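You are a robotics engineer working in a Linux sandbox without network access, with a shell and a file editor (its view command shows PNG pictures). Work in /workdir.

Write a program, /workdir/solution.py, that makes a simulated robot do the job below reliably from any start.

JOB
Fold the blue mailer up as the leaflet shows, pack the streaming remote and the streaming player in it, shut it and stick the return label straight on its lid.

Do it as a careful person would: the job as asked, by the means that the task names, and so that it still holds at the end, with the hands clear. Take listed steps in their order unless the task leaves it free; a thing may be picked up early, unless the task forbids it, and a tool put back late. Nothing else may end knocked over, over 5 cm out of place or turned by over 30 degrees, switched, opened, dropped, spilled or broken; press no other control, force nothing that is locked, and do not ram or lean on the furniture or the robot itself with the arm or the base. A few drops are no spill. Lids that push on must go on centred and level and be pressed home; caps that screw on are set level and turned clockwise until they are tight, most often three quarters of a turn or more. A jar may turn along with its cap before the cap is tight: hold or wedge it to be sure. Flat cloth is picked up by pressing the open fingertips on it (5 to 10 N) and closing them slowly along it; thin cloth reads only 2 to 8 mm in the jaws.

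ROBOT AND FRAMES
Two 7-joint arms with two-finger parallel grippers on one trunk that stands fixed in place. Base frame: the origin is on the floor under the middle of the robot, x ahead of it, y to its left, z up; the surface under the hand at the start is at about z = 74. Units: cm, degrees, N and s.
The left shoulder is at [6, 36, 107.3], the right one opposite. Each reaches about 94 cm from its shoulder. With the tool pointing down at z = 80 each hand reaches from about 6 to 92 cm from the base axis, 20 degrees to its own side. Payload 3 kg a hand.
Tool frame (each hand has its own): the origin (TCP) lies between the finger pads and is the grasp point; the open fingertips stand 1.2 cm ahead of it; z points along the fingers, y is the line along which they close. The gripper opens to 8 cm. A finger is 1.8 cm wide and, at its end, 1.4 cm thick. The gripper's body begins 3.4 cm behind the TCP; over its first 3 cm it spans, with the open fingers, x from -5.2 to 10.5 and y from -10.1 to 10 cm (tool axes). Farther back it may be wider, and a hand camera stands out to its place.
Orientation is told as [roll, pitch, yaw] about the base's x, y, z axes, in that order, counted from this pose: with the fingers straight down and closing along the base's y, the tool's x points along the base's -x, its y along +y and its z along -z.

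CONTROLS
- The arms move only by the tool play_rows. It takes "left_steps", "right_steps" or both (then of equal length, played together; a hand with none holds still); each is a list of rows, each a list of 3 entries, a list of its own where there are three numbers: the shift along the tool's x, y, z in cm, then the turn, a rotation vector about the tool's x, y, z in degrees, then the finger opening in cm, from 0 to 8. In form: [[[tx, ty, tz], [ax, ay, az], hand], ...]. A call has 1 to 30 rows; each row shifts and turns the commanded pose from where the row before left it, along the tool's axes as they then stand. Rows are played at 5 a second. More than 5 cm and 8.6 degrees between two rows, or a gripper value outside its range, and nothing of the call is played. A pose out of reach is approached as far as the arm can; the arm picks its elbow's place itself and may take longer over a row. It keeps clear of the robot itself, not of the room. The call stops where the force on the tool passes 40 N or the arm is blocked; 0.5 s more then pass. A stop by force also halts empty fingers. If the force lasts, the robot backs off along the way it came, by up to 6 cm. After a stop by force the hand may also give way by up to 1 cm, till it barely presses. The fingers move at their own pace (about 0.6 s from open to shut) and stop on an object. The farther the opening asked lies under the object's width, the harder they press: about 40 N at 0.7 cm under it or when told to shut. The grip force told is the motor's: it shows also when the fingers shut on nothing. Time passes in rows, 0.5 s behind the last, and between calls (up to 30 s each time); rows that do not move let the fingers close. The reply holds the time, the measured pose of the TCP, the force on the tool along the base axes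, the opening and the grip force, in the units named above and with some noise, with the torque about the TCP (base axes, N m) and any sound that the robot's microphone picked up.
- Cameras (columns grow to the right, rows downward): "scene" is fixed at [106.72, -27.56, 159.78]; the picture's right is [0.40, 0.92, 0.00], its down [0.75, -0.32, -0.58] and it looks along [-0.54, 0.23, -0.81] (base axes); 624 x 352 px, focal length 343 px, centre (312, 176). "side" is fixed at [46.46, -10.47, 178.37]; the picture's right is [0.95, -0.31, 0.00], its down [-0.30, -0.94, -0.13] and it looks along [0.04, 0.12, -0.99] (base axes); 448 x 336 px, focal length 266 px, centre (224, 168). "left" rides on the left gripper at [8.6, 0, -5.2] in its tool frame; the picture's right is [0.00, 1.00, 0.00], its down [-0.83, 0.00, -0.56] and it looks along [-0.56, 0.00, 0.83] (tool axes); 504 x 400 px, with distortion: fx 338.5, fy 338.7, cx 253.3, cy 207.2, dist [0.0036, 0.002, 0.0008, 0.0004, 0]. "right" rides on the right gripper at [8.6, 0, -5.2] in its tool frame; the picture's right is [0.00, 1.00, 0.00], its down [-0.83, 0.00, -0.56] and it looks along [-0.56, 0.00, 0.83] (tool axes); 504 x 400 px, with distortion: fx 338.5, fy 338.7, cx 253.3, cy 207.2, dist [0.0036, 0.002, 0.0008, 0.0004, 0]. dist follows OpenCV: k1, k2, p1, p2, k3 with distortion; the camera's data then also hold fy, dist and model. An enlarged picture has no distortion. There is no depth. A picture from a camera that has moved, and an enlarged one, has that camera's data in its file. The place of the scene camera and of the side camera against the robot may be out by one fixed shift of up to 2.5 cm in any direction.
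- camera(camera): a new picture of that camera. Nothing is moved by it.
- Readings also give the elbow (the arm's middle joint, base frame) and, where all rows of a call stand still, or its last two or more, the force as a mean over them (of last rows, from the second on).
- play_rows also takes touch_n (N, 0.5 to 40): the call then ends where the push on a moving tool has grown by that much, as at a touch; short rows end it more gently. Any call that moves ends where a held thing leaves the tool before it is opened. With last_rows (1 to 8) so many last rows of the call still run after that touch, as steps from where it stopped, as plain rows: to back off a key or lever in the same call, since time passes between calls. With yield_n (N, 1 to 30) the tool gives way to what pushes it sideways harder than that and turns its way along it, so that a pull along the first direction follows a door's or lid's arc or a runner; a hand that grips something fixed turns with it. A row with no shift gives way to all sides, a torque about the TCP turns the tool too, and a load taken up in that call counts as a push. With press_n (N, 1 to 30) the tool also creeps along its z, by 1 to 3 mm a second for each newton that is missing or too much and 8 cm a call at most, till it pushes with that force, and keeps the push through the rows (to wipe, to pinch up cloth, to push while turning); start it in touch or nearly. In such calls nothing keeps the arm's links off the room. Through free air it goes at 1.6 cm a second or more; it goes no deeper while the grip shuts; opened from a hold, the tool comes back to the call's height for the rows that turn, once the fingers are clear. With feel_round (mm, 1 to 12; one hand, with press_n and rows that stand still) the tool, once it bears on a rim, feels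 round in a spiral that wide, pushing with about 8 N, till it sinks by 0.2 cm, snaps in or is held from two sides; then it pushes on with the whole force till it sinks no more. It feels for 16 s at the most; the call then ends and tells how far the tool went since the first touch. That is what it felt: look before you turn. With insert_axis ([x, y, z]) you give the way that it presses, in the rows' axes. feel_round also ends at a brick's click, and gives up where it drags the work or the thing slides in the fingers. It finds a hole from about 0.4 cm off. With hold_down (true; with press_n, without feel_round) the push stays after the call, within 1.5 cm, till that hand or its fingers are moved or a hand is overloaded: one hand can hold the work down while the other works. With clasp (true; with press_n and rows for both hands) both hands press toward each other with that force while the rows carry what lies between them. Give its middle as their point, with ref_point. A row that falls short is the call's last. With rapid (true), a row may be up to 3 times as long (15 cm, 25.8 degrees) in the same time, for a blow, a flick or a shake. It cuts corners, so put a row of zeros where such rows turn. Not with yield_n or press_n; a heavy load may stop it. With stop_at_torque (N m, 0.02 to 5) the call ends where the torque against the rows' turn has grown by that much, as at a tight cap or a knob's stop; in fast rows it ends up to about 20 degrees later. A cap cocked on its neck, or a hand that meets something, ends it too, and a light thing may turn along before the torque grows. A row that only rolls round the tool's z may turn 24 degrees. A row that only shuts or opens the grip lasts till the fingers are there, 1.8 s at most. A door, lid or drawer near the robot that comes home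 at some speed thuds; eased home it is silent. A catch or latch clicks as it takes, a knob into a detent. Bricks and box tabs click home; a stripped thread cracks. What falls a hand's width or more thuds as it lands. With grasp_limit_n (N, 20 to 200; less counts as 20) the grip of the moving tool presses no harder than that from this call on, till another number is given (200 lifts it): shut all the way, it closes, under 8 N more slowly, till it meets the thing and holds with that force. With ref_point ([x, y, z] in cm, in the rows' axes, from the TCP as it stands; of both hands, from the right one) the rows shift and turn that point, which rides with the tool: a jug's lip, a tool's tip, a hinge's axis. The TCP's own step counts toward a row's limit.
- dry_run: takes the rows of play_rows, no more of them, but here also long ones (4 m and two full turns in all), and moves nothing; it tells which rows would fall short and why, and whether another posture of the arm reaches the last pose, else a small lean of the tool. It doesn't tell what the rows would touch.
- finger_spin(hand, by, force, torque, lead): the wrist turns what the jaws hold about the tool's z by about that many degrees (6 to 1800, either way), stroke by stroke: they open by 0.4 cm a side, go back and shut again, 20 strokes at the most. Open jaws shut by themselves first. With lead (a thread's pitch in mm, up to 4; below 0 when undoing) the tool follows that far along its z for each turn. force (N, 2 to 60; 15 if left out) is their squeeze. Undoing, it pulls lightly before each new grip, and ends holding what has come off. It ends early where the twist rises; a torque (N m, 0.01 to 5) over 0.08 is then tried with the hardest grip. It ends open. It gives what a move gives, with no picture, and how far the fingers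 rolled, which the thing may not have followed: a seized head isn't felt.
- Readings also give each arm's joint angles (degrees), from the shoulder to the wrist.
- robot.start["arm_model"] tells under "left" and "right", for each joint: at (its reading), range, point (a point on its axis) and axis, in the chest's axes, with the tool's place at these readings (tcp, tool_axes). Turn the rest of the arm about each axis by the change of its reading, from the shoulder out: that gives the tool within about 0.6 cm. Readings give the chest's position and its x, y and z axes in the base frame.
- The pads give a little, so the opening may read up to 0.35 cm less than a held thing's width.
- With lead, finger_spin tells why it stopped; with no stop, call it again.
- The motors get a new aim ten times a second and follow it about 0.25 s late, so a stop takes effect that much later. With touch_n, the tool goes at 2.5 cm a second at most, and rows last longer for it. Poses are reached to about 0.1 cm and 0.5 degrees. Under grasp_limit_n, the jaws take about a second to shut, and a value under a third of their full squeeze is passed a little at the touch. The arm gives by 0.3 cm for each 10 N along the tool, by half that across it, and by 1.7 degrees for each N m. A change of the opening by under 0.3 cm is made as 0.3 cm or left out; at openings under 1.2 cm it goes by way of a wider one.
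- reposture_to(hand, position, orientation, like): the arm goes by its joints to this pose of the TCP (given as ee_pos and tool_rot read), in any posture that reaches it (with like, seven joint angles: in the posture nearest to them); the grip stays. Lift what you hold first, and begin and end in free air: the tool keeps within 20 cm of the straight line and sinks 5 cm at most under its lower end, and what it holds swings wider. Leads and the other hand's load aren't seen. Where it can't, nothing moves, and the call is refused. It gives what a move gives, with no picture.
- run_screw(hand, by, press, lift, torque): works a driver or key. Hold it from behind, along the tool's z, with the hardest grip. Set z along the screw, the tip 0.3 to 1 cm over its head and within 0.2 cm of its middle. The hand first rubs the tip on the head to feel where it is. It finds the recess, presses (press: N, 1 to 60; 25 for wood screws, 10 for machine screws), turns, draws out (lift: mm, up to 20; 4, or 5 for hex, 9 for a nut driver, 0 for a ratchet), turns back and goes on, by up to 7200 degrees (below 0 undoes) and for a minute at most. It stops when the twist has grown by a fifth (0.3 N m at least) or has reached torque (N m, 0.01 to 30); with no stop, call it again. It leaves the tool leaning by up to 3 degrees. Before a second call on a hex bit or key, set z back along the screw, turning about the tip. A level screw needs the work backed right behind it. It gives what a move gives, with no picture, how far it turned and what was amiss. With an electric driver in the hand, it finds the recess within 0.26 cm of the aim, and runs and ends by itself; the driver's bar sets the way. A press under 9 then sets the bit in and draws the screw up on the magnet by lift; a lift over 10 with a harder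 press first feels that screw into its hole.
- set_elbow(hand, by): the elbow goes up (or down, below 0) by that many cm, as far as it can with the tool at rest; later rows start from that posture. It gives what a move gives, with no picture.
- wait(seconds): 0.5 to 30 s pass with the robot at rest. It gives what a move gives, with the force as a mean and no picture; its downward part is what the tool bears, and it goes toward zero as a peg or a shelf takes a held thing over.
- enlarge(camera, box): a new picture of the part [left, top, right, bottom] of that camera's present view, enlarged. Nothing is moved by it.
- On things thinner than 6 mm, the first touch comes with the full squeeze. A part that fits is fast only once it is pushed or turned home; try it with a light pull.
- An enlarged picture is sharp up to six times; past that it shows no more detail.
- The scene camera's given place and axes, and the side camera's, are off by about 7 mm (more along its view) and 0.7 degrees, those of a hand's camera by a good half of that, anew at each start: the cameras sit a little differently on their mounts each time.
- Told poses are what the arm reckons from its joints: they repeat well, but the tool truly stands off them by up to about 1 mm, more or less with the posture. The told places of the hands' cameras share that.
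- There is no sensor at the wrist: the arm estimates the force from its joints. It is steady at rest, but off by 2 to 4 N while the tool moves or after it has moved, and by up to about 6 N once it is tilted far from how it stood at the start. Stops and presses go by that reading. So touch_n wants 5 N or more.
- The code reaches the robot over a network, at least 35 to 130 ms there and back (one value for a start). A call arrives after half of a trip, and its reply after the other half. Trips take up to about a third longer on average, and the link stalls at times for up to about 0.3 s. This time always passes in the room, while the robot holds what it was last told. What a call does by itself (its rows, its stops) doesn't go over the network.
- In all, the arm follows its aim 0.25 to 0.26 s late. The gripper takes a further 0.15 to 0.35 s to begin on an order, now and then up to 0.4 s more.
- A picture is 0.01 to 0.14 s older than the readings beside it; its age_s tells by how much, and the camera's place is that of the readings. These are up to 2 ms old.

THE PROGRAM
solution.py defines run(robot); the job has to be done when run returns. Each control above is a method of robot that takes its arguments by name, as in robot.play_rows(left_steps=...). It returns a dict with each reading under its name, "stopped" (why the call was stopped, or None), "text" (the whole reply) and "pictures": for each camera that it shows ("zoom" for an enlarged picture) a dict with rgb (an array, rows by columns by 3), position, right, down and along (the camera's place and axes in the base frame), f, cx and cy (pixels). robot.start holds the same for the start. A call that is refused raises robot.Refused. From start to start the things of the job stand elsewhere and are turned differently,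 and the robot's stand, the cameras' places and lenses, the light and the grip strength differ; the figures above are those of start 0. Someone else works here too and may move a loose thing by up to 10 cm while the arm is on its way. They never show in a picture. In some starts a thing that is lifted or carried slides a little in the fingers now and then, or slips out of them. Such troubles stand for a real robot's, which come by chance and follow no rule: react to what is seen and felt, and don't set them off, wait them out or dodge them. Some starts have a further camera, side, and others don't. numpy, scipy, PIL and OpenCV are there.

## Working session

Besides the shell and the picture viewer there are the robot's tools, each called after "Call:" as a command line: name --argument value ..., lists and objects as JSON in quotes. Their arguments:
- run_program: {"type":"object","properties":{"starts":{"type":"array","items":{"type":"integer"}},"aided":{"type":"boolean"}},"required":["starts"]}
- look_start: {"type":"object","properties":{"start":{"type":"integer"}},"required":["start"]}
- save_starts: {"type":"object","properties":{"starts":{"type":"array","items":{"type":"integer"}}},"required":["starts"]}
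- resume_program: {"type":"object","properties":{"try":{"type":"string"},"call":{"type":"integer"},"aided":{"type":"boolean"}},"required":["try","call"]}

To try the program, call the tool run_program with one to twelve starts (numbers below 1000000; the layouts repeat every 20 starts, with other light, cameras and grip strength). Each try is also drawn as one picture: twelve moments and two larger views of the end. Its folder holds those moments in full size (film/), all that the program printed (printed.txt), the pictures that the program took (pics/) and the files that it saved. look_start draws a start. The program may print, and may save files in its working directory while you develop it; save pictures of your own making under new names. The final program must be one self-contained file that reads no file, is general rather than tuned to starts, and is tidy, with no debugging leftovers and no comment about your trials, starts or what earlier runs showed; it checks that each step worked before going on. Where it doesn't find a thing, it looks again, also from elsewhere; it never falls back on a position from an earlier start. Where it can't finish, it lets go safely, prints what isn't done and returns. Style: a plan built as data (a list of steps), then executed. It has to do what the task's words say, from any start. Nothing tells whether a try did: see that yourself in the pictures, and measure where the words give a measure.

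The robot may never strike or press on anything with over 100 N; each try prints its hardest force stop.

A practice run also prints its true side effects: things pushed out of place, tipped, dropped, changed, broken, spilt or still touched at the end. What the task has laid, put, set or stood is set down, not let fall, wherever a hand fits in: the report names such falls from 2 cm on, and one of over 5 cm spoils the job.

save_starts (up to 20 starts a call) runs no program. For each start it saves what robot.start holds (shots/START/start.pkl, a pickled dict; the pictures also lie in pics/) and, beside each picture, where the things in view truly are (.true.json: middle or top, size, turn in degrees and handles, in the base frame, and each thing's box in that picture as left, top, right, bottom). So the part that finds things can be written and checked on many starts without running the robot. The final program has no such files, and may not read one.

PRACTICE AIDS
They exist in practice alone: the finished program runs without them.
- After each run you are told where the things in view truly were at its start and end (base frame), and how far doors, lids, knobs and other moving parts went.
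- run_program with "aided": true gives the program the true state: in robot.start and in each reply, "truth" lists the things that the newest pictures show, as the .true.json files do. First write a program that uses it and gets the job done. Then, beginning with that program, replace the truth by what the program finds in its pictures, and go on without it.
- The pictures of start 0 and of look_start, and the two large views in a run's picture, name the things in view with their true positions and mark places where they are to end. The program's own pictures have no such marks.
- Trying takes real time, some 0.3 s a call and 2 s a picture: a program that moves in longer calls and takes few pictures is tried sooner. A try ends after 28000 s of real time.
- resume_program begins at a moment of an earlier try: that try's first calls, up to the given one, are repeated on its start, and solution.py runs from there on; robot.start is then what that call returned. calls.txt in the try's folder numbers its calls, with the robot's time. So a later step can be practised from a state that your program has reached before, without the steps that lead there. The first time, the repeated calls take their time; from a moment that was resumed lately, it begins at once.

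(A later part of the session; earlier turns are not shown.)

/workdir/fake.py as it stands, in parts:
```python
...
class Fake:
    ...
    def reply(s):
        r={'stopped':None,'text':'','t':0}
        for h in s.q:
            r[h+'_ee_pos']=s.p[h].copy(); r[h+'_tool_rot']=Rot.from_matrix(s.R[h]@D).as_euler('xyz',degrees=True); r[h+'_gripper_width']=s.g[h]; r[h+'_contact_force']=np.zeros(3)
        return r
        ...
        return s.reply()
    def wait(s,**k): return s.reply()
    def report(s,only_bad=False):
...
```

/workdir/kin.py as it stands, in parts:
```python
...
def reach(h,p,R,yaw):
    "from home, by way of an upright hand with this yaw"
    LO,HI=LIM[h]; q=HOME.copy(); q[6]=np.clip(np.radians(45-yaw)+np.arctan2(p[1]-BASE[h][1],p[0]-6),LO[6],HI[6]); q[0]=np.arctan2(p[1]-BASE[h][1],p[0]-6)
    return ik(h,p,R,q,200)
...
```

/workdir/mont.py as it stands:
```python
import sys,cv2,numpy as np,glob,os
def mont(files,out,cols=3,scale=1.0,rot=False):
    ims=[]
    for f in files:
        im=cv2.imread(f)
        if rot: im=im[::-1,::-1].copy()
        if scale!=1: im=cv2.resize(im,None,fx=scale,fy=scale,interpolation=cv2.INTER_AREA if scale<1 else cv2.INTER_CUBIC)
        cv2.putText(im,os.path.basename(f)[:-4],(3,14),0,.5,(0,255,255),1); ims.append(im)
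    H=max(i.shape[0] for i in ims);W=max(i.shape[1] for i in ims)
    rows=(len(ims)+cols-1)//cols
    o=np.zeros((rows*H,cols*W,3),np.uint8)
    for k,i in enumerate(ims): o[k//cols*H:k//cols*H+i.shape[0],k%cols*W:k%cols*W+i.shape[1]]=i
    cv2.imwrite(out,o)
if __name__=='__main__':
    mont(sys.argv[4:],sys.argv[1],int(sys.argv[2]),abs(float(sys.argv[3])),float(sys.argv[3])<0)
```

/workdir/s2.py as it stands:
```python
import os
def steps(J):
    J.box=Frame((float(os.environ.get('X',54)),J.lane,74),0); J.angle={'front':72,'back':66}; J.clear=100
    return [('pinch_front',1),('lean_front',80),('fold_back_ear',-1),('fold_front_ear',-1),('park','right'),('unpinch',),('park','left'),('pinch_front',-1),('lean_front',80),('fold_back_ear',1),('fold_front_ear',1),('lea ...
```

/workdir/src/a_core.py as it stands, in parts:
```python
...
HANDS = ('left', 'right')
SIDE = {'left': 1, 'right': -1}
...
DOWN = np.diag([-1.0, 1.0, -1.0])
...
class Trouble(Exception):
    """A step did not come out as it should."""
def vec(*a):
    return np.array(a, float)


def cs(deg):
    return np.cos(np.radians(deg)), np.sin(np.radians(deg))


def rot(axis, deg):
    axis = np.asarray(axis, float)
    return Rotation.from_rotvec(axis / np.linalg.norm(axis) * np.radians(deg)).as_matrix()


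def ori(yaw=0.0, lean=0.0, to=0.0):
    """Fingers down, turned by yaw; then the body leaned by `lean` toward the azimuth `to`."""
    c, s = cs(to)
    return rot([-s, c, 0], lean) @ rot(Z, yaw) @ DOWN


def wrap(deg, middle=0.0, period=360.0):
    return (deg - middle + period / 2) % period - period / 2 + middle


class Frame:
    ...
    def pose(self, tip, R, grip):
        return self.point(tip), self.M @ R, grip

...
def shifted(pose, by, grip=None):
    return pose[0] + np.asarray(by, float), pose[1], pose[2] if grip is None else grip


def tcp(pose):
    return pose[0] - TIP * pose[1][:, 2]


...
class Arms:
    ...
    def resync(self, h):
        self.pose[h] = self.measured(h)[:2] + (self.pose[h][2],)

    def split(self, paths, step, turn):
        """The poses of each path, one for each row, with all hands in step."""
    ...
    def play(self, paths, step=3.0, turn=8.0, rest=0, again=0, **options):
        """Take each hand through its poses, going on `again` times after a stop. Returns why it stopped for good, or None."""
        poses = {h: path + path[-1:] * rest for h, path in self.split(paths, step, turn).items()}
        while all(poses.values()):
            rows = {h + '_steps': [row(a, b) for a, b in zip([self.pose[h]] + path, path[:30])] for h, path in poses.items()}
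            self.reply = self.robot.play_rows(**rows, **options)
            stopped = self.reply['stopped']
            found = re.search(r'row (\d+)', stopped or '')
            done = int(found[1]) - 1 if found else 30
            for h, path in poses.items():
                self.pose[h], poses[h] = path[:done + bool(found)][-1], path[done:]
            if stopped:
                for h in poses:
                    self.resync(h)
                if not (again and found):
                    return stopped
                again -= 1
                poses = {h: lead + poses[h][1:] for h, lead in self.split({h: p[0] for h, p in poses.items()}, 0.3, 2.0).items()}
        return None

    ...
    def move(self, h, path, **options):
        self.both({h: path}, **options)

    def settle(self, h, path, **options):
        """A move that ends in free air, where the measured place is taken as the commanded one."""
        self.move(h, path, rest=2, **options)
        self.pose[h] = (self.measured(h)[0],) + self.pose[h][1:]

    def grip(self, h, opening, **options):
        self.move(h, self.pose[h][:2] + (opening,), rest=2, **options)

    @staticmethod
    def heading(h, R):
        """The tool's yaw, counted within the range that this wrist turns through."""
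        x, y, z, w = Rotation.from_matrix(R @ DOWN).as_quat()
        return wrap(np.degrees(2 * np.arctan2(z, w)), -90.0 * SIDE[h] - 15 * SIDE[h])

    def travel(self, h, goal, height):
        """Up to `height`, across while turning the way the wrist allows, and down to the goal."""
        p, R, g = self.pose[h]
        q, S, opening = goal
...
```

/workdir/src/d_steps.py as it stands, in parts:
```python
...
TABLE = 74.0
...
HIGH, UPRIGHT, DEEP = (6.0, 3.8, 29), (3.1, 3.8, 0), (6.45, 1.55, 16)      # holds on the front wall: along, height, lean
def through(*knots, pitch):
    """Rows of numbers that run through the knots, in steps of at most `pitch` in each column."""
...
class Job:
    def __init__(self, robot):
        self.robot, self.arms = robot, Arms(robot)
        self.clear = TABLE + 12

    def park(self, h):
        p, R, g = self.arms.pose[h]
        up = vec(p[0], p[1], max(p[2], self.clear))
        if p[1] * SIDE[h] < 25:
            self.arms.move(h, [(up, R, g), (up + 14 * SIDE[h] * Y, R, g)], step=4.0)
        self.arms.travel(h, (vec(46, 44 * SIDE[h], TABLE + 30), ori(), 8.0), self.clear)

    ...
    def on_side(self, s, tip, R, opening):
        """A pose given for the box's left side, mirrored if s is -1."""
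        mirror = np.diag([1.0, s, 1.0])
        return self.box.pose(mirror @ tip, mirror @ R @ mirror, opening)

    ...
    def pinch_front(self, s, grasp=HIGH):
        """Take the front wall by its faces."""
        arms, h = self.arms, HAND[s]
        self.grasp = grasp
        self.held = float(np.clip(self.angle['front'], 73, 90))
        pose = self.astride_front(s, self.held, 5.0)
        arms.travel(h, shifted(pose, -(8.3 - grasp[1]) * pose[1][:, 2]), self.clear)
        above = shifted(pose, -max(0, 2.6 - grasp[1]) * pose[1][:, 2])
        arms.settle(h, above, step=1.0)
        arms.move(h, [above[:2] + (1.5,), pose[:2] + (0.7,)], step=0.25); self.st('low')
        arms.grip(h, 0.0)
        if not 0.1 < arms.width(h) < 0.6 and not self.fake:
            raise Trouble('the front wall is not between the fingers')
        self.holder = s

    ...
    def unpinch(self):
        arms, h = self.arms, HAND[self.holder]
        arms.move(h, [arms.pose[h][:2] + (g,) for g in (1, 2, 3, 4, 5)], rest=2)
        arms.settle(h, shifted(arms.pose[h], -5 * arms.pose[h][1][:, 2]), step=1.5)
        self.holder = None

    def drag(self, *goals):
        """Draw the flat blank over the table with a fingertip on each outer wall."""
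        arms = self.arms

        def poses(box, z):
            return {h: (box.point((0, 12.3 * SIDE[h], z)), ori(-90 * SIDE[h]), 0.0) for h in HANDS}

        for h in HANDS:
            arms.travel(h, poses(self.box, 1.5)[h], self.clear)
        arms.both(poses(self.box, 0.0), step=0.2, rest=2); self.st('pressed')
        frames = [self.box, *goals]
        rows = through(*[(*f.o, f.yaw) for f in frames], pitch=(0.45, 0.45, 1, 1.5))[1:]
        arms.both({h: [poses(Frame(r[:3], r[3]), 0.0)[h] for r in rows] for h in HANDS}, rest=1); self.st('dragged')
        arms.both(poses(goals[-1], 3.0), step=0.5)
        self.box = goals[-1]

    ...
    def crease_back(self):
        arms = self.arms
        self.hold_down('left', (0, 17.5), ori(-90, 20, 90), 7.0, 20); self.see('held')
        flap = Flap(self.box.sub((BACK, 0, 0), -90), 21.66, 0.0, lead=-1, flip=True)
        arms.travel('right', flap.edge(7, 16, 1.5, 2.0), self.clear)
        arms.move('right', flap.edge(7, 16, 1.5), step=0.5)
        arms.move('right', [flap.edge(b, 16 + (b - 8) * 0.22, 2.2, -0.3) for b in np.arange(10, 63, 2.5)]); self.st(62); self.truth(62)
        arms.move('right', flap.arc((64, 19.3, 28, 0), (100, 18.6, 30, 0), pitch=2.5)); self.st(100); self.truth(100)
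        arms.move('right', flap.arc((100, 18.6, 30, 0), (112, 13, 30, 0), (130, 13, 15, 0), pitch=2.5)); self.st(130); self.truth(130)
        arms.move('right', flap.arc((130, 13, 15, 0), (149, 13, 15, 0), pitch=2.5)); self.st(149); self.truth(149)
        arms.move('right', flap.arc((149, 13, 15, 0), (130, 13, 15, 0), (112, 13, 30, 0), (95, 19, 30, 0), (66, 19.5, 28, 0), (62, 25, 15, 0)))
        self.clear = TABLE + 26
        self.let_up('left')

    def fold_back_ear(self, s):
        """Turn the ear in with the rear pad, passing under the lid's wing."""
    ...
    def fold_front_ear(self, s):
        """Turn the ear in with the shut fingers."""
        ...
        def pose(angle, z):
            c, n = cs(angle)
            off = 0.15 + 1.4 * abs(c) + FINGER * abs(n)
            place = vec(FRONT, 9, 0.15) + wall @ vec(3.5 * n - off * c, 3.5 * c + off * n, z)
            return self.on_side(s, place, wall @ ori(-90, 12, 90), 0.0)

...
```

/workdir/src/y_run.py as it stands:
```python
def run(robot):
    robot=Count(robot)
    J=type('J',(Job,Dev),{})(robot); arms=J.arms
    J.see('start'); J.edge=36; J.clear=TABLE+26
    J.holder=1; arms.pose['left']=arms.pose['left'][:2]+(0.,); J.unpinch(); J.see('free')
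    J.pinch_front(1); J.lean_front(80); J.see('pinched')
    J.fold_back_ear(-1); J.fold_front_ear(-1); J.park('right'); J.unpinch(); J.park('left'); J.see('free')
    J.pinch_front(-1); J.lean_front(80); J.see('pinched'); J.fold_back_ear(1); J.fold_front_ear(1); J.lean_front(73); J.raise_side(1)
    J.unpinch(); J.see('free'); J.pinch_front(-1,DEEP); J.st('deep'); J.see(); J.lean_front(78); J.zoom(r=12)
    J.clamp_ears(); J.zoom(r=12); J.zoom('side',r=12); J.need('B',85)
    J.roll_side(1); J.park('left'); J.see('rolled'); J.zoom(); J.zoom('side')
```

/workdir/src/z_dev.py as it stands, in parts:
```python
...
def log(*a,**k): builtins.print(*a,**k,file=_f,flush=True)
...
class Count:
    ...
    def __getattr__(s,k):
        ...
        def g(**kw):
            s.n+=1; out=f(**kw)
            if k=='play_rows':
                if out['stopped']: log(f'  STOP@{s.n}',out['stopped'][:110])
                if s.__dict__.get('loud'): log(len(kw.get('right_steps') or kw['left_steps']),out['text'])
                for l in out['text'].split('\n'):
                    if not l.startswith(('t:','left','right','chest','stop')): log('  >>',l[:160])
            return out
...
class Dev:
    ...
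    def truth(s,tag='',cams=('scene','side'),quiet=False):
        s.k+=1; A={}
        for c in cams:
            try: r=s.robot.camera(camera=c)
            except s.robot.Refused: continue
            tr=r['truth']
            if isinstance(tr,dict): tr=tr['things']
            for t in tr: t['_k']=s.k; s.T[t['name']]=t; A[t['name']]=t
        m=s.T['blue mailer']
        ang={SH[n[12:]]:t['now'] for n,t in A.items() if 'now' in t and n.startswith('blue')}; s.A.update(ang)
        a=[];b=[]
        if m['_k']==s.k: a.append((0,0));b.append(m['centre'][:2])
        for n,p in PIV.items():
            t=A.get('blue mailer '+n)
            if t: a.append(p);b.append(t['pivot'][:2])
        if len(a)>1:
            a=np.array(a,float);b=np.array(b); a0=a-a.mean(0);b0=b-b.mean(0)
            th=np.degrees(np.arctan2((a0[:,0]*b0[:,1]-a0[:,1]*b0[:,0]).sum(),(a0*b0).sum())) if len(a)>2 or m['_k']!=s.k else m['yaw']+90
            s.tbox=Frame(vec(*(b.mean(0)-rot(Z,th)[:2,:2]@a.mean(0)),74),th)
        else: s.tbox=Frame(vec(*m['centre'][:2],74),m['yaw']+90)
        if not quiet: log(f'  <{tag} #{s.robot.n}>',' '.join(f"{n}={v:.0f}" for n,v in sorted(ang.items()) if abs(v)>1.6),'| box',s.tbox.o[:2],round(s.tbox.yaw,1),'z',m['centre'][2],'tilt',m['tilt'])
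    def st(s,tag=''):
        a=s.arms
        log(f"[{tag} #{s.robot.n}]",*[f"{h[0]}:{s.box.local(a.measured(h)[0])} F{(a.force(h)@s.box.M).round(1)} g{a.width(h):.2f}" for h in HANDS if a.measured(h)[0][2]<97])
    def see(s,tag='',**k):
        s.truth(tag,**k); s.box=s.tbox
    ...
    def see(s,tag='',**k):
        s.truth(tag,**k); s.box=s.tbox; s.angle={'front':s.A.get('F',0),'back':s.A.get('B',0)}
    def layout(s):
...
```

Call:
resume_program --try "047_start12" --call 132 --aided true

```text
start 12: the program crashed; ended at 250 s after 6 calls; force stops 0; side effects: rp box right front ear is still touched; picture: runs/048_start12/film.png
truly, at the start (base frame, cm): blue mailer middle [55.3, -5.3, 74.1], turned -87.0 degrees; streaming remote middle [47.3, 25.4, 74.8], turned -68.0 degrees; blue mailer inside top [55.7, -5.3, 74.3], turned -87.0 degrees; streaming player middle [65.1, 24.0, 74.8], turned -109.0 degrees; return label middle [59.4, -44.0, 81.5], turned -78.0 degrees; blue mailer right inner wall middle [56.2, -24.1, 74.1], turned to 0.0 degrees (shut 90.0, open 0.0); blue mailer right wall top middle [56.1, -20.9, 74.1], turned to 0.0 degrees (shut 90.0, open 0.0); blue mailer right outer wall middle [55.9, -17.6, 74.1], turned to -0.0 degrees (shut 90.0, open 0.0); blue mailer right front ear middle [47.7, -17.1, 74.1], turned to -0.0 degrees (shut 90.0, open 0.0); blue mailer right back ear middle [64.1, -16.3, 74.1], turned to 0.0 degrees (shut 90.0, open 0.0); label feeder middle [63.4, -43.1, 77.7], turned -78.0 degrees; blue mailer front wall middle [47.0, -5.8, 74.1], turned to 0.0 degrees (shut 90.0, open 0.0); blue mailer right lid wing middle [72.4, -14.8, 74.1], turned to 0.0 degrees (shut 90.0, open 0.0);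 blue mailer left inner wall middle [54.3, 13.5, 74.1], turned to 0.0 degrees (shut 90.0, open 0.0); blue mailer back wall middle [63.6, -4.9, 74.1], turned to -0.0 degrees (shut 90.0, open 0.0); blue mailer left wall top middle [54.5, 10.2, 74.1], turned to 0.0 degrees (shut 90.0, open 0.0)
truly, at the end (base frame, cm): blue mailer middle [60.2, -2.8, 74.5], turned -92.0 degrees; streaming remote middle [47.3, 25.4, 74.8], turned -68.0 degrees; blue mailer inside top [60.6, -2.8, 74.6], turned -92.0 degrees; streaming player middle [65.1, 24.0, 74.8], turned -109.0 degrees; return label middle [59.4, -44.0, 81.5], turned -78.0 degrees; blue mailer right front ear middle [55.0, -12.0, 78.4], turned to 79.5 degrees (shut 90.0, open 0.0); blue mailer right outer wall middle [59.6, -15.1, 74.5], turned to 0.0 degrees (shut 90.0, open 0.0); blue mailer front wall middle [53.3, -2.5, 77.4], turned to 56.9 degrees (shut 90.0, open 0.0); blue mailer right wall top middle [59.5, -18.4, 74.5], turned to 0.1 degrees (shut 90.0, open 0.0); blue mailer right inner wall middle [59.4, -21.6, 74.5], turned to -0.0 degrees (shut 90.0, open 0.0); blue mailer right back ear middle [64.4, -12.2, 77.8], turned to 85.4 degrees (shut 90.0, open 0.0); blue mailer back wall middle [67.0, -3.1, 76.8], turned to 65.0 degrees (shut 90.0, open 0.0); blue mailer right lid wing middle [69.8, -13.6, 84.3], turned to 0.0 degrees (shut 90.0, open 0.0); blue mailer left front ear middle [53.9, 8.8, 77.3], turned to 0.0 degrees (shut 90.0, open 0.0); blue mailer lid middle [70.2, -3.3, 84.2], turned to 7.4 degrees (shut 90.0, open 0.0); blue mailer left outer wall middle [60.7, 9.5, 74.5], turned to 0.0 degrees (shut 90.0, open 0.0)
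truly, parts that move: blue mailer right inner wall turns from 90 (shut) to 0 (open) degrees: 0 at the start, 0 to 0 on the way, -0 at the end; blue mailer right wall top turns from 90 (shut) to 0 (open) degrees: 0 at the start, 0 to 0.1 on the way, 0.1 at the end; blue mailer right outer wall turns from 90 (shut) to 0 (open) degrees: -0 at the start, -0 to 0.1 on the way, 0 at the end; blue mailer right front ear turns from 90 (shut) to 0 (open) degrees: -0 at the start, -0.4 to 152.4 on the way, 79.5 at the end; blue mailer right back ear turns from 90 (shut) to 0 (open) degrees: 0 at the start, -1.3 to 163 on the way, 85.4 at the end; blue mailer front wall turns from 90 (shut) to 0 (open) degrees: 0 at the start, 0 to 79.6 on the way, 56.9 at the end; blue mailer right lid wing turns from 90 (shut) to 0 (open) degrees: 0 at the start, 0 to 0 on the way, 0 at the end; blue mailer left inner wall turns from 90 (shut) to 0 (open) degrees: 0 at the start, 0 to 0.2 on the way, 0.2 at the end
Traceback (most recent call last):
  File "solution.py", line 533, in run
    J.pinch_front(-1)
    ~~~~~~~~~~~~~^^^^
  File "solution.py", line 264, in pinch_front
    raise Trouble('the front wall is not between the fingers')
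<run_path>.Trouble: the front wall is not between the fingers
```

```bash
cd /workdir && ./lg 250 | grep -v "^left\|^chest\|torque\|grasp"
```

```text
/workdir/runs/048_start12
t: 238.3
right_ee_pos: [47.64, -23.4, 89.72]
right_tool_rot: [-2.0, -10.4, 54.9]
right_contact_force: [1.2, 0.3, -2.1]
right_mean force: [1.38, 0.34, -1.98]
right_gripper_width: 7.96
right_joint angles: [-19.1, 21.4, 39.4, 121.9, 163.9, -32.7, -204.6]
right_elbow: [24.18, -36.79, 134.4]
  <start #2> B=64 F=60 RBE=86 RFE=79 lid=7 | box [55.41 -6.59] -2.0 z 74.1 tilt 0
16 t: 239.3
right_ee_pos: [47.61, -23.48, 90.05]
right_tool_rot: [-2.4, -10.6, 54.9]
right_contact_force: [0.6, 1.5, -1.8]
right_gripper_width: 7.96
right_joint angles: [-19.5, 20.5, 39.8, 122.4, 164.0, -32.5, -204.6]
right_elbow: [23.8, -36.7, 134.7]
right hand out of reach, approached as far as the arm can: row 1 (row 1: joint 5, 6 at its end (1 is at the shoulder); short by 3.4 cm and 0.0 degrees)
right joints allow a turn about the tool's z of: [320.0, -10.0]
18 t: 243.4
right_ee_pos: [49.79, -16.51, 76.37]
right_tool_rot: [-2.5, -10.6, 55.0]
right_contact_force: [0.4, 0.3, 1.4]
right_mean force: [0.53, 0.51, 0.55]
right_gripper_width: 4.97
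right_joint angles: [0.3, 41.3, 32.0, 115.4, 133.4, -23.9, -168.9]
right_elbow: [32.11, -31.5, 126.4]
right joints allow a turn about the tool's z of: [310.0, -60.0]
21 t: 248.5
right_ee_pos: [51.96, -12.35, 77.76]
right_tool_rot: [-2.4, -10.4, 54.9]
right_contact_force: [0.5, 0.7, -2.6]
right_gripper_width: 0.77
right_joint angles: [2.8, 45.4, 34.1, 106.0, 135.9, -30.4, -170.9]
right_elbow: [33.1, -30.11, 124.6]
right joints allow a turn about the tool's z of: [310.0, -40.0]
[low #5] r:[-3.09 -5.72  2.58] F[ 0.5  0.7 -2.6] g0.77
3 t: 249.9
right_ee_pos: [51.96, -12.35, 77.77]
right_tool_rot: [-2.4, -10.4, 54.9]
right_contact_force: [0.5, 0.7, -2.6]
right_mean force: [0.46, 0.68, -2.61]
right_gripper_width: 0.0
right_joint angles: [2.8, 45.4, 34.1, 106.0, 135.9, -30.4, -170.9]
right_elbow: [33.1, -30.11, 124.6]
right joints allow a turn about the tool's z of: [310.0, -40.0]
```

```bash
cd /workdir && python3 - <<'E'
p='/workdir/src/z_dev.py'; s=open(p).read()
s=s.replace("""                if s.__dict__.get('loud')""","""                for h in HANDS:
                    q=out[h+'_joint angles']
                    if h+'_steps' in kw and (abs(q[4])>75 or q[5]<12 or s.__dict__.get('joints')): log(f'    q@{s.n}',h[0],np.round(q).astype(int),np.round(out[h+'_elbow']).astype(int))
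                for l in out['text'].split('\\n'):
                    if 'out of reach' in l: log('  >>',l[:200])
                if s.__dict__.get('loud')""")
open(p,'w').write(s)
p='/workdir/src/a_core.py'; s=open(p).read()
s=s.replace("""            stopped = self.reply['stopped']
""","""            short = re.search(r'out of reach.*', self.reply['text'])
            stopped = self.reply['stopped'] or short and short[0]
""")
s=s.replace("if not (again and found):","if short or not (again and found):")
open(p,'w').write(s)
E
cat > src/y_dbg.py <<'E'


def run(robot):
    robot=Count(robot); robot.joints=True
    J=type('J',(Job,Dev),{})(robot); arms=J.arms
    J.see('start'); J.edge=36; J.clear=TABLE+26; J.holder=1; J.held=80; J.grasp=HIGH;  arms.pose['left']=arms.pose['left'][:2]+(0.,)
    log(robot.start['right_joint angles'])
    J.fold_back_ear(-1); J.fold_front_ear(-1); J.park('right')
E
./mk y_dbg.py
```

```text
(no output)
```

Call:
resume_program --try "047_start12" --call 110 --aided true

```text
start 12: the program ran to its end; ended at 229 s after 18 calls; force stops 0; side effects: rp box front is still touched; picture: runs/049_start12/film.png
truly, at the start (base frame, cm): blue mailer middle [55.3, -5.3, 74.1], turned -87.0 degrees; streaming remote middle [47.3, 25.4, 74.8], turned -68.0 degrees; blue mailer inside top [55.7, -5.3, 74.3], turned -87.0 degrees; streaming player middle [65.1, 24.0, 74.8], turned -109.0 degrees; return label middle [59.4, -44.0, 81.5], turned -78.0 degrees; blue mailer right inner wall middle [56.2, -24.1, 74.1], turned to 0.0 degrees (shut 90.0, open 0.0); blue mailer right wall top middle [56.1, -20.9, 74.1], turned to 0.0 degrees (shut 90.0, open 0.0); blue mailer right outer wall middle [55.9, -17.6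, 74.1], turned to -0.0 degrees (shut 90.0, open 0.0); blue mailer right front ear middle [47.7, -17.1, 74.1], turned to -0.0 degrees (shut 90.0, open 0.0); blue mailer right back ear middle [64.1, -16.3, 74.1], turned to 0.0 degrees (shut 90.0, open 0.0); label feeder middle [63.4, -43.1, 77.7], turned -78.0 degrees; blue mailer front wall middle [47.0, -5.8, 74.1], turned to 0.0 degrees (shut 90.0, open 0.0); blue mailer right lid wing middle [72.4, -14.8, 74.1], turned to 0.0 degrees (shut 90.0, open 0.0); blue mailer left inner wall middle [54.3, 13.5, 74.1], turned to 0.0 degrees (shut 90.0, open 0.0); blue mailer back wall middle [63.6, -4.9, 74.1], turned to -0.0 degrees (shut 90.0, open 0.0); blue mailer left wall top middle [54.5, 10.2, 74.1], turned to 0.0 degrees (shut 90.0, open 0.0)
truly, at the end (base frame, cm): blue mailer middle [54.6, -6.5, 74.2], turned -90.0 degrees; streaming remote middle [47.3, 25.4, 74.8], turned -68.0 degrees; blue mailer inside top [55.0, -6.5, 74.3], turned -90.0 degrees; streaming player middle [65.1, 24.0, 74.8], turned -109.0 degrees; return label middle [59.4, -44.0, 81.5], turned -78.0 degrees; blue mailer left front ear middle [48.7, 4.9, 76.9], turned to 0.0 degrees (shut 90.0, open 0.0); blue mailer front wall middle [48.6, -6.4, 77.0], turned to 79.3 degrees (shut 90.0, open 0.0); blue mailer left outer wall middle [54.7, 5.8, 74.2], turned to 0.1 degrees (shut 90.0, open 0.0); blue mailer left wall top middle [54.7, 9.1, 74.2], turned to -0.2 degrees (shut 90.0, open 0.0); blue mailer left back ear middle [61.4, 4.8, 76.6], turned to -1.2 degrees (shut 90.0, open 0.0); blue mailer back wall middle [61.3, -6.5, 76.8], turned to 63.4 degrees (shut 90.0, open 0.0); blue mailer left inner wall middle [54.7, 12.3, 74.2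], turned to 0.2 degrees (shut 90.0, open 0.0); blue mailer right front ear middle [50.9, -15.8, 77.4], turned to 79.7 degrees (shut 90.0, open 0.0); blue mailer left lid wing middle [64.4, 3.8, 84.4], turned to 0.0 degrees (shut 90.0, open 0.0); blue mailer lid middle [64.3, -6.5, 84.4], turned to 7.4 degrees (shut 90.0, open 0.0); blue mailer right back ear middle [59.0, -15.7, 77.7], turned to 85.0 degrees (shut 90.0, open 0.0)
truly, parts that move: blue mailer right inner wall turns from 90 (shut) to 0 (open) degrees: 0 at the start, 0 to 0 on the way, -0 at the end; blue mailer right wall top turns from 90 (shut) to 0 (open) degrees: 0 at the start, 0 to 0.1 on the way, 0.1 at the end; blue mailer right outer wall turns from 90 (shut) to 0 (open) degrees: -0 at the start, -0 to 0.1 on the way, 0.1 at the end; blue mailer right front ear turns from 90 (shut) to 0 (open) degrees: -0 at the start, -0.2 to 153.1 on the way, 79.7 at the end; blue mailer right back ear turns from 90 (shut) to 0 (open) degrees: 0 at the start, -1.3 to 163.2 on the way, 85 at the end; blue mailer front wall turns from 90 (shut) to 0 (open) degrees: 0 at the start, 0 to 79.6 on the way, 79.3 at the end; blue mailer right lid wing turns from 90 (shut) to 0 (open) degrees: 0 at the start, 0 to 0 on the way, 0 at the end; blue mailer left inner wall turns from 90 (shut) to 0 (open) degrees: 0 at the start, 0 to 0.2 on the way, 0.2 at the end
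```

```bash
cd /workdir && ./lg 250
```

```text
/workdir/runs/049_start12
  <start #2> B=71 F=80 lid=7 | box [54.58 -6.48] -0.2 z 74.2 tilt 0
[-6.2, -23.3, -4.8, 145.5, -2.2, 57.9, -9.1]
    q@3 r [  13   25   -3  128   52   33 -125] [ 26 -32 132]
    q@4 r [  15   33    0  124   58   28 -128] [ 29 -30 129]
[at #4] l:[-6.13  5.81  4.14] F[ 0.6 -2.4  6.5] g0.29 r:[  3.49 -13.01   0.88] F[ 0.7  0.8 -1.6] g8.01
    q@5 r [ -3  31  27 132  44   7 -28] [ 29 -33 131]
    q@6 r [ -1  36  27 124  46   9 -24] [ 31 -33 128]
[170 #6] l:[-6.13  5.85  4.12] F[ 0.2 -1.9  5.3] g0.29 r:[ 4.46 -4.34  3.02] F[-1.4  1.7  0.7] g1.94
  < #8> B=63 F=79 RBE=163 lid=7 | box [54.6 -6.4] 0.0 z 74.2 tilt 0
    q@9 r [ 12  22  10 131  29  16 -10] [ 25 -31 134]
    q@10 r [  28   11    5  152   65    4 -123] [ 18 -29 137]
    q@11 r [  19   25   14  141   93   -1 -153] [ 25 -27 133]
    q@12 r [  18   27   11  138   45    2 -109] [ 26 -28 132]
    q@13 r [  19   27   11  139   41    1 -104] [ 26 -28 132]
  < #15> B=63 F=79 RBE=85 RFE=153 | box [54.62 -6.36] -0.4 z 74.1 tilt 0
    q@16 r [  10   13   16  150   40    5 -105] [ 20 -31 136]
    q@17 r [   5  -20   -4  152   17   38 -102] [  3 -37 140]
    q@18 r [-22 -24  10 146   5  58 -15] [  2 -33 139]
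```

```bash
cd /workdir && python3 - <<'E'
p='/workdir/src/a_core.py'; s=open(p).read()
a=s.index("    @staticmethod\n    def heading")
s=s[:a]+'''    def swing(self, h, goal):
        """Go by the joints to a pose in free air, with the elbow up and the wrist unflipped."""
        roll_pitch_yaw = Rotation.from_matrix(goal[1] @ DOWN).as_euler('xyz', degrees=True)
        bearing = np.degrees(np.arctan2(goal[0][1] - 36 * SIDE[h], goal[0][0] - 6))
        self.reply = self.robot.reposture_to(hand=h, position=tcp(goal).tolist(), orientation=roll_pitch_yaw.tolist(),
                                             like=[-SIDE[h] * bearing, 10, 0, 125, 0, 40, 0])
        self.resync(h)
        if self.reply['stopped']:
            raise Trouble(self.reply['stopped'])

    def rise(self, h, height):
        p, R, g = self.pose[h]
        if p[2] < height - 0.5:
            self.play({h: (vec(p[0], p[1], height), R, g)}, step=4.0, again=2)

    def travel(self, h, goal, height):
        """Up to `height`, across, and down to the goal."""
        over = shifted(goal, max(0, height - goal[0][2]) * Z)
        self.rise(h, height)
        self.swing(h, over)
        self.settle(h, [over, goal], step=4.0)
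'''
open(p,'w').write(s)
p='/workdir/src/d_steps.py'; s=open(p).read()
s=s.replace("self.clear = TABLE + 12","self.clear = TABLE + 16").replace("self.clear = TABLE + 26","self.clear = TABLE + 28")
a=s.index("        p, R, g = self.arms.pose[h]\n        up = vec"); b=s.index("        self.arms.travel(h, (vec(46")
s=s[:a]+s[b:]
open(p,'w').write(s)
p='/workdir/src/z_dev.py'; s=open(p).read()
s=s.replace("if k=='play_rows':","if k=='reposture_to': log(f'    swing@{s.n}',kw['hand'][0],np.round(out[kw['hand']+'_joint angles']).astype(int),out['stopped'] or '')\n            if k=='play_rows':")
open(p,'w').write(s)
p='/workdir/fake.py'; s=open(p).read()
s=s.replace("    def wait(","""    def reposture_to(s,hand,position,orientation,like):
        h=hand; s.p[h]=np.array(position); s.R[h]=Rot.from_euler('xyz',orientation,degrees=True).as_matrix()@D
        x,y,z,w=Rot.from_matrix(s.R[h]@D).as_quat(); m=-105*(1 if h=='left' else -1); yaw=(np.degrees(2*np.arctan2(z,w))-m+180)%360-180+m
        s.q[h],_=kin.reach(h,s.p[h]+1.2*s.R[h][:,2],s.R[h],yaw); return s.reply()
    def wait(""")
open(p,'w').write(s)
E
./f3 s2.py
sed -i 's/TABLE+26/TABLE+28/' src/y_run.py
python3 - <<'E'
p='/workdir/src/y_run.py'; s=open(p).read()
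a=s.index("    J.holder=1"); b=s.index("J.unpinch(); J.park('left')")
s=s[:a]+"    J.holder=1; arms.pose['left']=arms.pose['left'][:2]+(0.,); "+s[b:]
open(p,'w').write(s)
E
./mk; cat src/y_run.py; tail -1 runs/049_start12/calls.txt
```

```text
fold_back_ear | gap 4.3 w5/bulge n 0 | err []
clamp_ears | gap 1.7 cam/bulge n 14 | err [('6', 1.1, 'l4'), ('8', 0.4, 'l4')]
park | gap 14.4 box/box n 0 | err [('6', 0.5, 'r4')]
roll_side | gap 4.6 hand1/bulge n 0 | err [('6', 1.5, 'l4')]
fold_front_ear | gap 4.5 w5/bulge n 0 | err []


def run(robot):
    robot=Count(robot)
    J=type('J',(Job,Dev),{})(robot); arms=J.arms
    J.see('start'); J.edge=36; J.clear=TABLE+28
    J.holder=1; arms.pose['left']=arms.pose['left'][:2]+(0.,); J.unpinch(); J.park('left'); J.see('free')
    J.pinch_front(-1); J.lean_front(80); J.see('pinched'); J.fold_back_ear(1); J.fold_front_ear(1); J.lean_front(73); J.raise_side(1)
    J.unpinch(); J.see('free'); J.pinch_front(-1,DEEP); J.st('deep'); J.see(); J.lean_front(78); J.zoom(r=12)
    J.clamp_ears(); J.zoom(r=12); J.zoom('side',r=12); J.need('B',85)
    J.roll_side(1); J.park('left'); J.see('rolled'); J.zoom(); J.zoom('side')
128 229.0 s play_rows
```

Call:
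resume_program --try "049_start12" --call 128 --aided true

```text
start 12: the program crashed; ended at 256 s after 14 calls; force stops 0; side effects: rp box front is still touched; picture: runs/050_start12/film.png
truly, at the start (base frame, cm): blue mailer middle [55.3, -5.3, 74.1], turned -87.0 degrees; streaming remote middle [47.3, 25.4, 74.8], turned -68.0 degrees; blue mailer inside top [55.7, -5.3, 74.3], turned -87.0 degrees; streaming player middle [65.1, 24.0, 74.8], turned -109.0 degrees; return label middle [59.4, -44.0, 81.5], turned -78.0 degrees; blue mailer right inner wall middle [56.2, -24.1, 74.1], turned to 0.0 degrees (shut 90.0, open 0.0); blue mailer right wall top middle [56.1, -20.9, 74.1], turned to 0.0 degrees (shut 90.0, open 0.0); blue mailer right outer wall middle [55.9, -17.6, 74.1], turned to -0.0 degrees (shut 90.0, open 0.0); blue mailer right front ear middle [47.7, -17.1, 74.1], turned to -0.0 degrees (shut 90.0, open 0.0); blue mailer right back ear middle [64.1, -16.3, 74.1], turned to 0.0 degrees (shut 90.0, open 0.0); label feeder middle [63.4, -43.1, 77.7], turned -78.0 degrees; blue mailer front wall middle [47.0, -5.8, 74.1], turned to 0.0 degrees (shut 90.0, open 0.0); blue mailer right lid wing middle [72.4, -14.8, 74.1], turned to 0.0 degrees (shut 90.0, open 0.0); blue mailer left inner wall middle [54.3, 13.5, 74.1], turned to 0.0 degrees (shut 90.0, open 0.0); blue mailer back wall middle [63.6, -4.9, 74.1], turned to -0.0 degrees (shut 90.0, open 0.0); blue mailer left wall top middle [54.5, 10.2, 74.1], turned to 0.0 degrees (shut 90.0, open 0.0)
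truly, at the end (base frame, cm): blue mailer middle [56.7, -6.5, 74.1], turned -90.0 degrees; streaming remote middle [47.3, 25.4, 74.8], turned -68.0 degrees; blue mailer inside top [57.1, -6.5, 74.3], turned -90.0 degrees; streaming player middle [65.1, 24.0, 74.8], turned -109.0 degrees; return label middle [59.4, -44.0, 81.5], turned -78.0 degrees; blue mailer right front ear middle [52.1, -15.9, 77.7], turned to 79.6 degrees (shut 90.0, open 0.0); blue mailer front wall middle [49.9, -6.5, 76.7], turned to 61.9 degrees (shut 90.0, open 0.0); blue mailer right outer wall middle [56.8, -18.8, 74.2], turned to 0.0 degrees (shut 90.0, open 0.0); blue mailer right back ear middle [61.2, -15.6, 77.7], turned to 84.9 degrees (shut 90.0, open 0.0); blue mailer right wall top middle [56.8, -22.1, 74.2], turned to 0.1 degrees (shut 90.0, open 0.0); blue mailer right inner wall middle [56.8, -25.3, 74.2], turned to -0.0 degrees (shut 90.0, open 0.0); blue mailer back wall middle [63.4, -6.4, 76.8], turned to 64.4 degrees (shut 90.0, open 0.0); blue mailer left front ear middle [49.9, 4.9, 76.6], turned to 0.0 degrees (shut 90.0, open 0.0); blue mailer right lid wing middle [66.4, -16.8, 84.5], turned to 0.0 degrees (shut 90.0, open 0.0); blue mailer lid middle [66.3, -6.4, 84.5], turned to 7.3 degrees (shut 90.0, open 0.0); blue mailer left outer wall middle [56.6, 5.8, 74.2], turned to 0.0 degrees (shut 90.0, open 0.0)
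truly, parts that move: blue mailer right inner wall turns from 90 (shut) to 0 (open) degrees: 0 at the start, 0 to 0 on the way, -0 at the end; blue mailer right wall top turns from 90 (shut) to 0 (open) degrees: 0 at the start, 0 to 0.1 on the way, 0.1 at the end; blue mailer right outer wall turns from 90 (shut) to 0 (open) degrees: -0 at the start, -0 to 0.1 on the way, 0 at the end; blue mailer right front ear turns from 90 (shut) to 0 (open) degrees: -0 at the start, -0.2 to 153.1 on the way, 79.6 at the end; blue mailer right back ear turns from 90 (shut) to 0 (open) degrees: 0 at the start, -1.3 to 163.2 on the way, 84.9 at the end; blue mailer front wall turns from 90 (shut) to 0 (open) degrees: 0 at the start, 0 to 79.6 on the way, 61.9 at the end; blue mailer right lid wing turns from 90 (shut) to 0 (open) degrees: 0 at the start, 0 to 0 on the way, 0 at the end; blue mailer left inner wall turns from 90 (shut) to 0 (open) degrees: 0 at the start, 0 to 0.2 on the way, 0.2 at the end
Traceback (most recent call last):
  File "solution.py", line 537, in run
    J.pinch_front(-1); J.lean_front(80); J.see('pinched'); J.fold_back_ear(1); J.fold_front_ear(1); J.lean_front(73); J.raise_side(1)
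    ~~~~~~~~~~~~~^^^^
  File "solution.py", line 262, in pinch_front
    raise Trouble('the front wall is not between the fingers')
<run_path>.Trouble: the front wall is not between the fingers
```

```bash
cd /workdir && ./lg 250; ls runs/050_start12/pics | grep zoom.png | tail -5
```

```text
/workdir/runs/050_start12
  <start #2> B=63 F=79 RBE=85 RFE=80 lid=7 | box [54.6  -6.46] -0.2 z 74.2 tilt 0
    q@3 l [  24   32   21  124   97    5 -149] [ 26  24 130]
    q@4 l [  22   22   21  133   88    8 -139] [ 22  26 134]
    swing@6 l [-12 -23   1 146   0  57 -12] 
  <free #9> RBE=85 RFE=80 | box [55.41 -6.59] -2.0 z 74.1 tilt 0
    swing@10 r [ 73 -28 -52 152   2  24 -72] 
    q@11 r [ 139  -33 -120  153   13   -8  -94] [ 26 -44 132]
    q@12 r [ 150  -40 -130  148   13  -13  -95] [ 30 -42 128]
    q@13 r [ 150  -40 -130  148   13  -13  -95] [ 30 -42 128]
[low #13] r:[-6.07 -6.01  3.92] F[0.  2.3 0.9] g0.86
    q@14 r [ 150  -40 -130  148   13  -13  -95] [ 30 -42 128]
```

```bash
cd /workdir && ls runs/050_start12/film; python3 mont.py v/a.png 3 1 $(ls runs/050_start12/film/*.png | tail -6)
```

```text
00_177s.png
01_194s.png
02_194s.png
03_208s.png
04_223s.png
05_223s.png
06_229s.png
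07_229s.png
08_240s.png
09_256s.png
10_256s.png
11_256s.png
```

View /workdir/v/a.png

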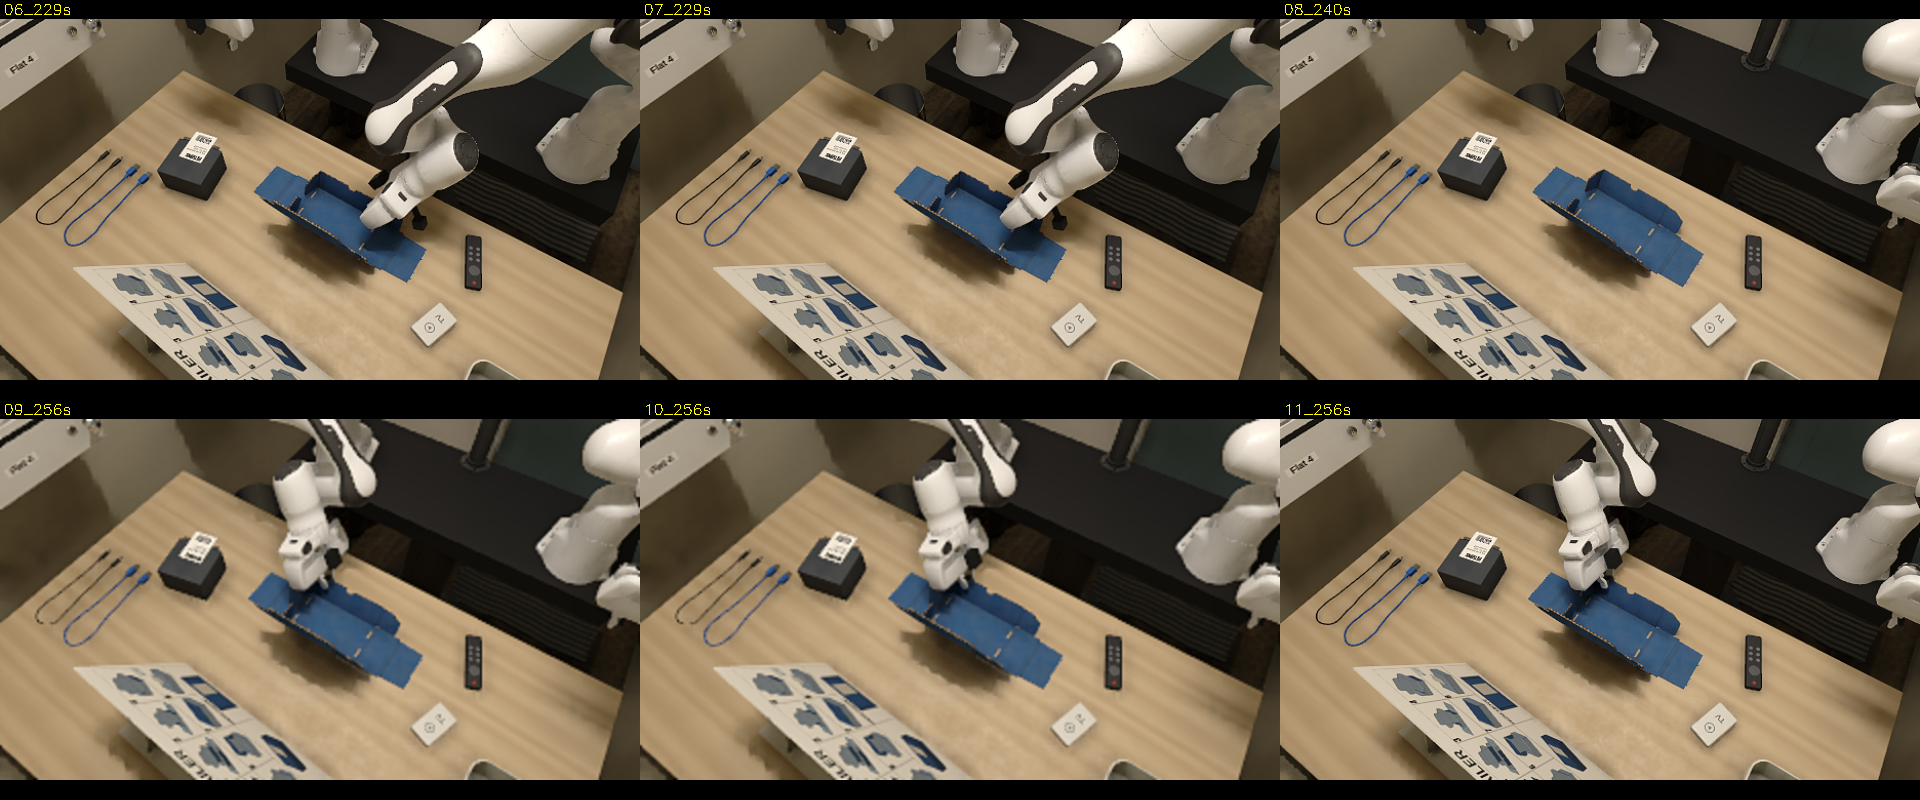

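```bash
cd /workdir && python3 - <<'E'
p='/workdir/src/a_core.py'; s=open(p).read()
a=s.index("    def swing(")
s=s[:a]+'''    def rise(self, h, height):
        p, R, g = self.pose[h]
        if p[2] < height - 0.5:
            self.play({h: (vec(p[0], p[1], height), R, g)}, step=4.0, again=2)

    def park(self, h, height):
        """Up to `height`, then by the joints to the side, which also leaves the wrist unflipped."""
        goal = vec(46, 44 * SIDE[h], 106), ori(), 8.0
        if np.linalg.norm(self.pose[h][0] - goal[0]) > 1:
            self.rise(h, height)
            self.reply = self.robot.reposture_to(hand=h, position=tcp(goal).tolist(), orientation=[0, 0, 0],
                                                 like=[-11, -18, 0, 142, 0, 56, -11])
            self.resync(h)
            self.settle(h, goal)

    @staticmethod
    def heading(h, R):
        """The tool's yaw, counted within the range that this wrist turns through."""
        x, y, z, w = Rotation.from_matrix(R @ DOWN).as_quat()
        return wrap(np.degrees(2 * np.arctan2(z, w)), -105.0 * SIDE[h])

    def travel(self, h, goal, height):
        """Up to `height`, across while turning the way the wrist allows, and down to the goal."""
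        self.rise(h, height)
        if abs(self.reply[h + '_joint angles'][4]) > 100:
            self.park(h, height)
        top, R, g = self.pose[h]
        q, S, opening = goal
        over = vec(q[0], q[1], max(q[2], height))
        a, b = self.heading(h, R), self.heading(h, S)
        lean = [Rotation.from_matrix(T @ ori(yaw).T).as_rotvec() for T, yaw in ((R, a), (S, b))]
        n = int(abs(b - a) // 45) + 1
        path = []
        for f in np.arange(1, n + 1) / n:
            tilt = Rotation.from_rotvec(lean[0] + (lean[1] - lean[0]) * f).as_matrix()
            path.append((top + (over - top) * f, tilt @ ori(a + (b - a) * f), opening))
        self.settle(h, path + [goal], step=4.0)
'''
open(p,'w').write(s)
p='/workdir/src/d_steps.py'; s=open(p).read()
s=s.replace("        self.arms.travel(h, (vec(46, 44 * SIDE[h], TABLE + 30), ori(), 8.0), self.clear)","        self.arms.park(h, self.clear + 2)")
s=s.replace("self.clear = TABLE + 16","self.clear = TABLE + 13").replace("self.clear = TABLE + 28","self.clear = TABLE + 26")
s=s.replace("""        above = shifted(pose, -max(0, 2.6 - grasp[1]) * pose[1][:, 2])
        arms.settle(h, above, step=1.0)
        arms.move(h, [above[:2] + (1.5,), pose[:2] + (0.7,)], step=0.25); self.st('low')
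        arms.grip(h, 0.0)
""","""        low = shifted(pose, grasp[1] * (cs(min(self.angle['front'], self.held))[1] - cs(self.held)[1]) * Z)
        above = shifted(low, -max(0, 2.6 - grasp[1]) * pose[1][:, 2])
        arms.settle(h, above, step=1.0)
        arms.move(h, [above[:2] + (1.5,), low[:2] + (0.9,)], step=0.25); self.st('low')
        arms.grip(h, 0.0)
        arms.move(h, [shifted(pose, 0.4 * Z, 0.0)] * 3 + [pose[:2] + (0.0,)], step=0.2, rest=1); self.st('shut')
""")
s=s.replace("return self.on_side(s, place, wall @ ori(-90, 12, 90), 0.0)","return self.on_side(s, place, rot(Y, -3) @ ori(-90, 12, 90), 0.0)")
open(p,'w').write(s)
p='/workdir/fake.py'; s=open(p).read()
s=s.replace("r[h+'_contact_force']=np.zeros(3)","r[h+'_contact_force']=np.zeros(3); r[h+'_joint angles']=np.degrees(s.q[h])")
open(p,'w').write(s)
p='/workdir/src/z_dev.py'; s=open(p).read()
s=s.replace("s.angle={'front':s.A.get('F',0),'back':s.A.get('B',0)}","s.angle={'front':s.fresh.get('F',60),'back':s.A.get('B',66)}").replace("s.A.update(ang)","s.A.update(ang); s.fresh=ang")
open(p,'w').write(s)
E
./f3 s2.py; sed -i 's/TABLE+28/TABLE+26/' src/y_run.py; ./mk
```

```text
fold_back_ear | gap 4.3 w5/bulge n 0 | err []
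clamp_ears | gap 1.7 cam/bulge n 14 | err [('6', 1.6, 'l4'), ('8', 0.5, 'l4')]
roll_side | gap 4.6 hand1/bulge n 0 | err [('6', 1.5, 'l4')]
```

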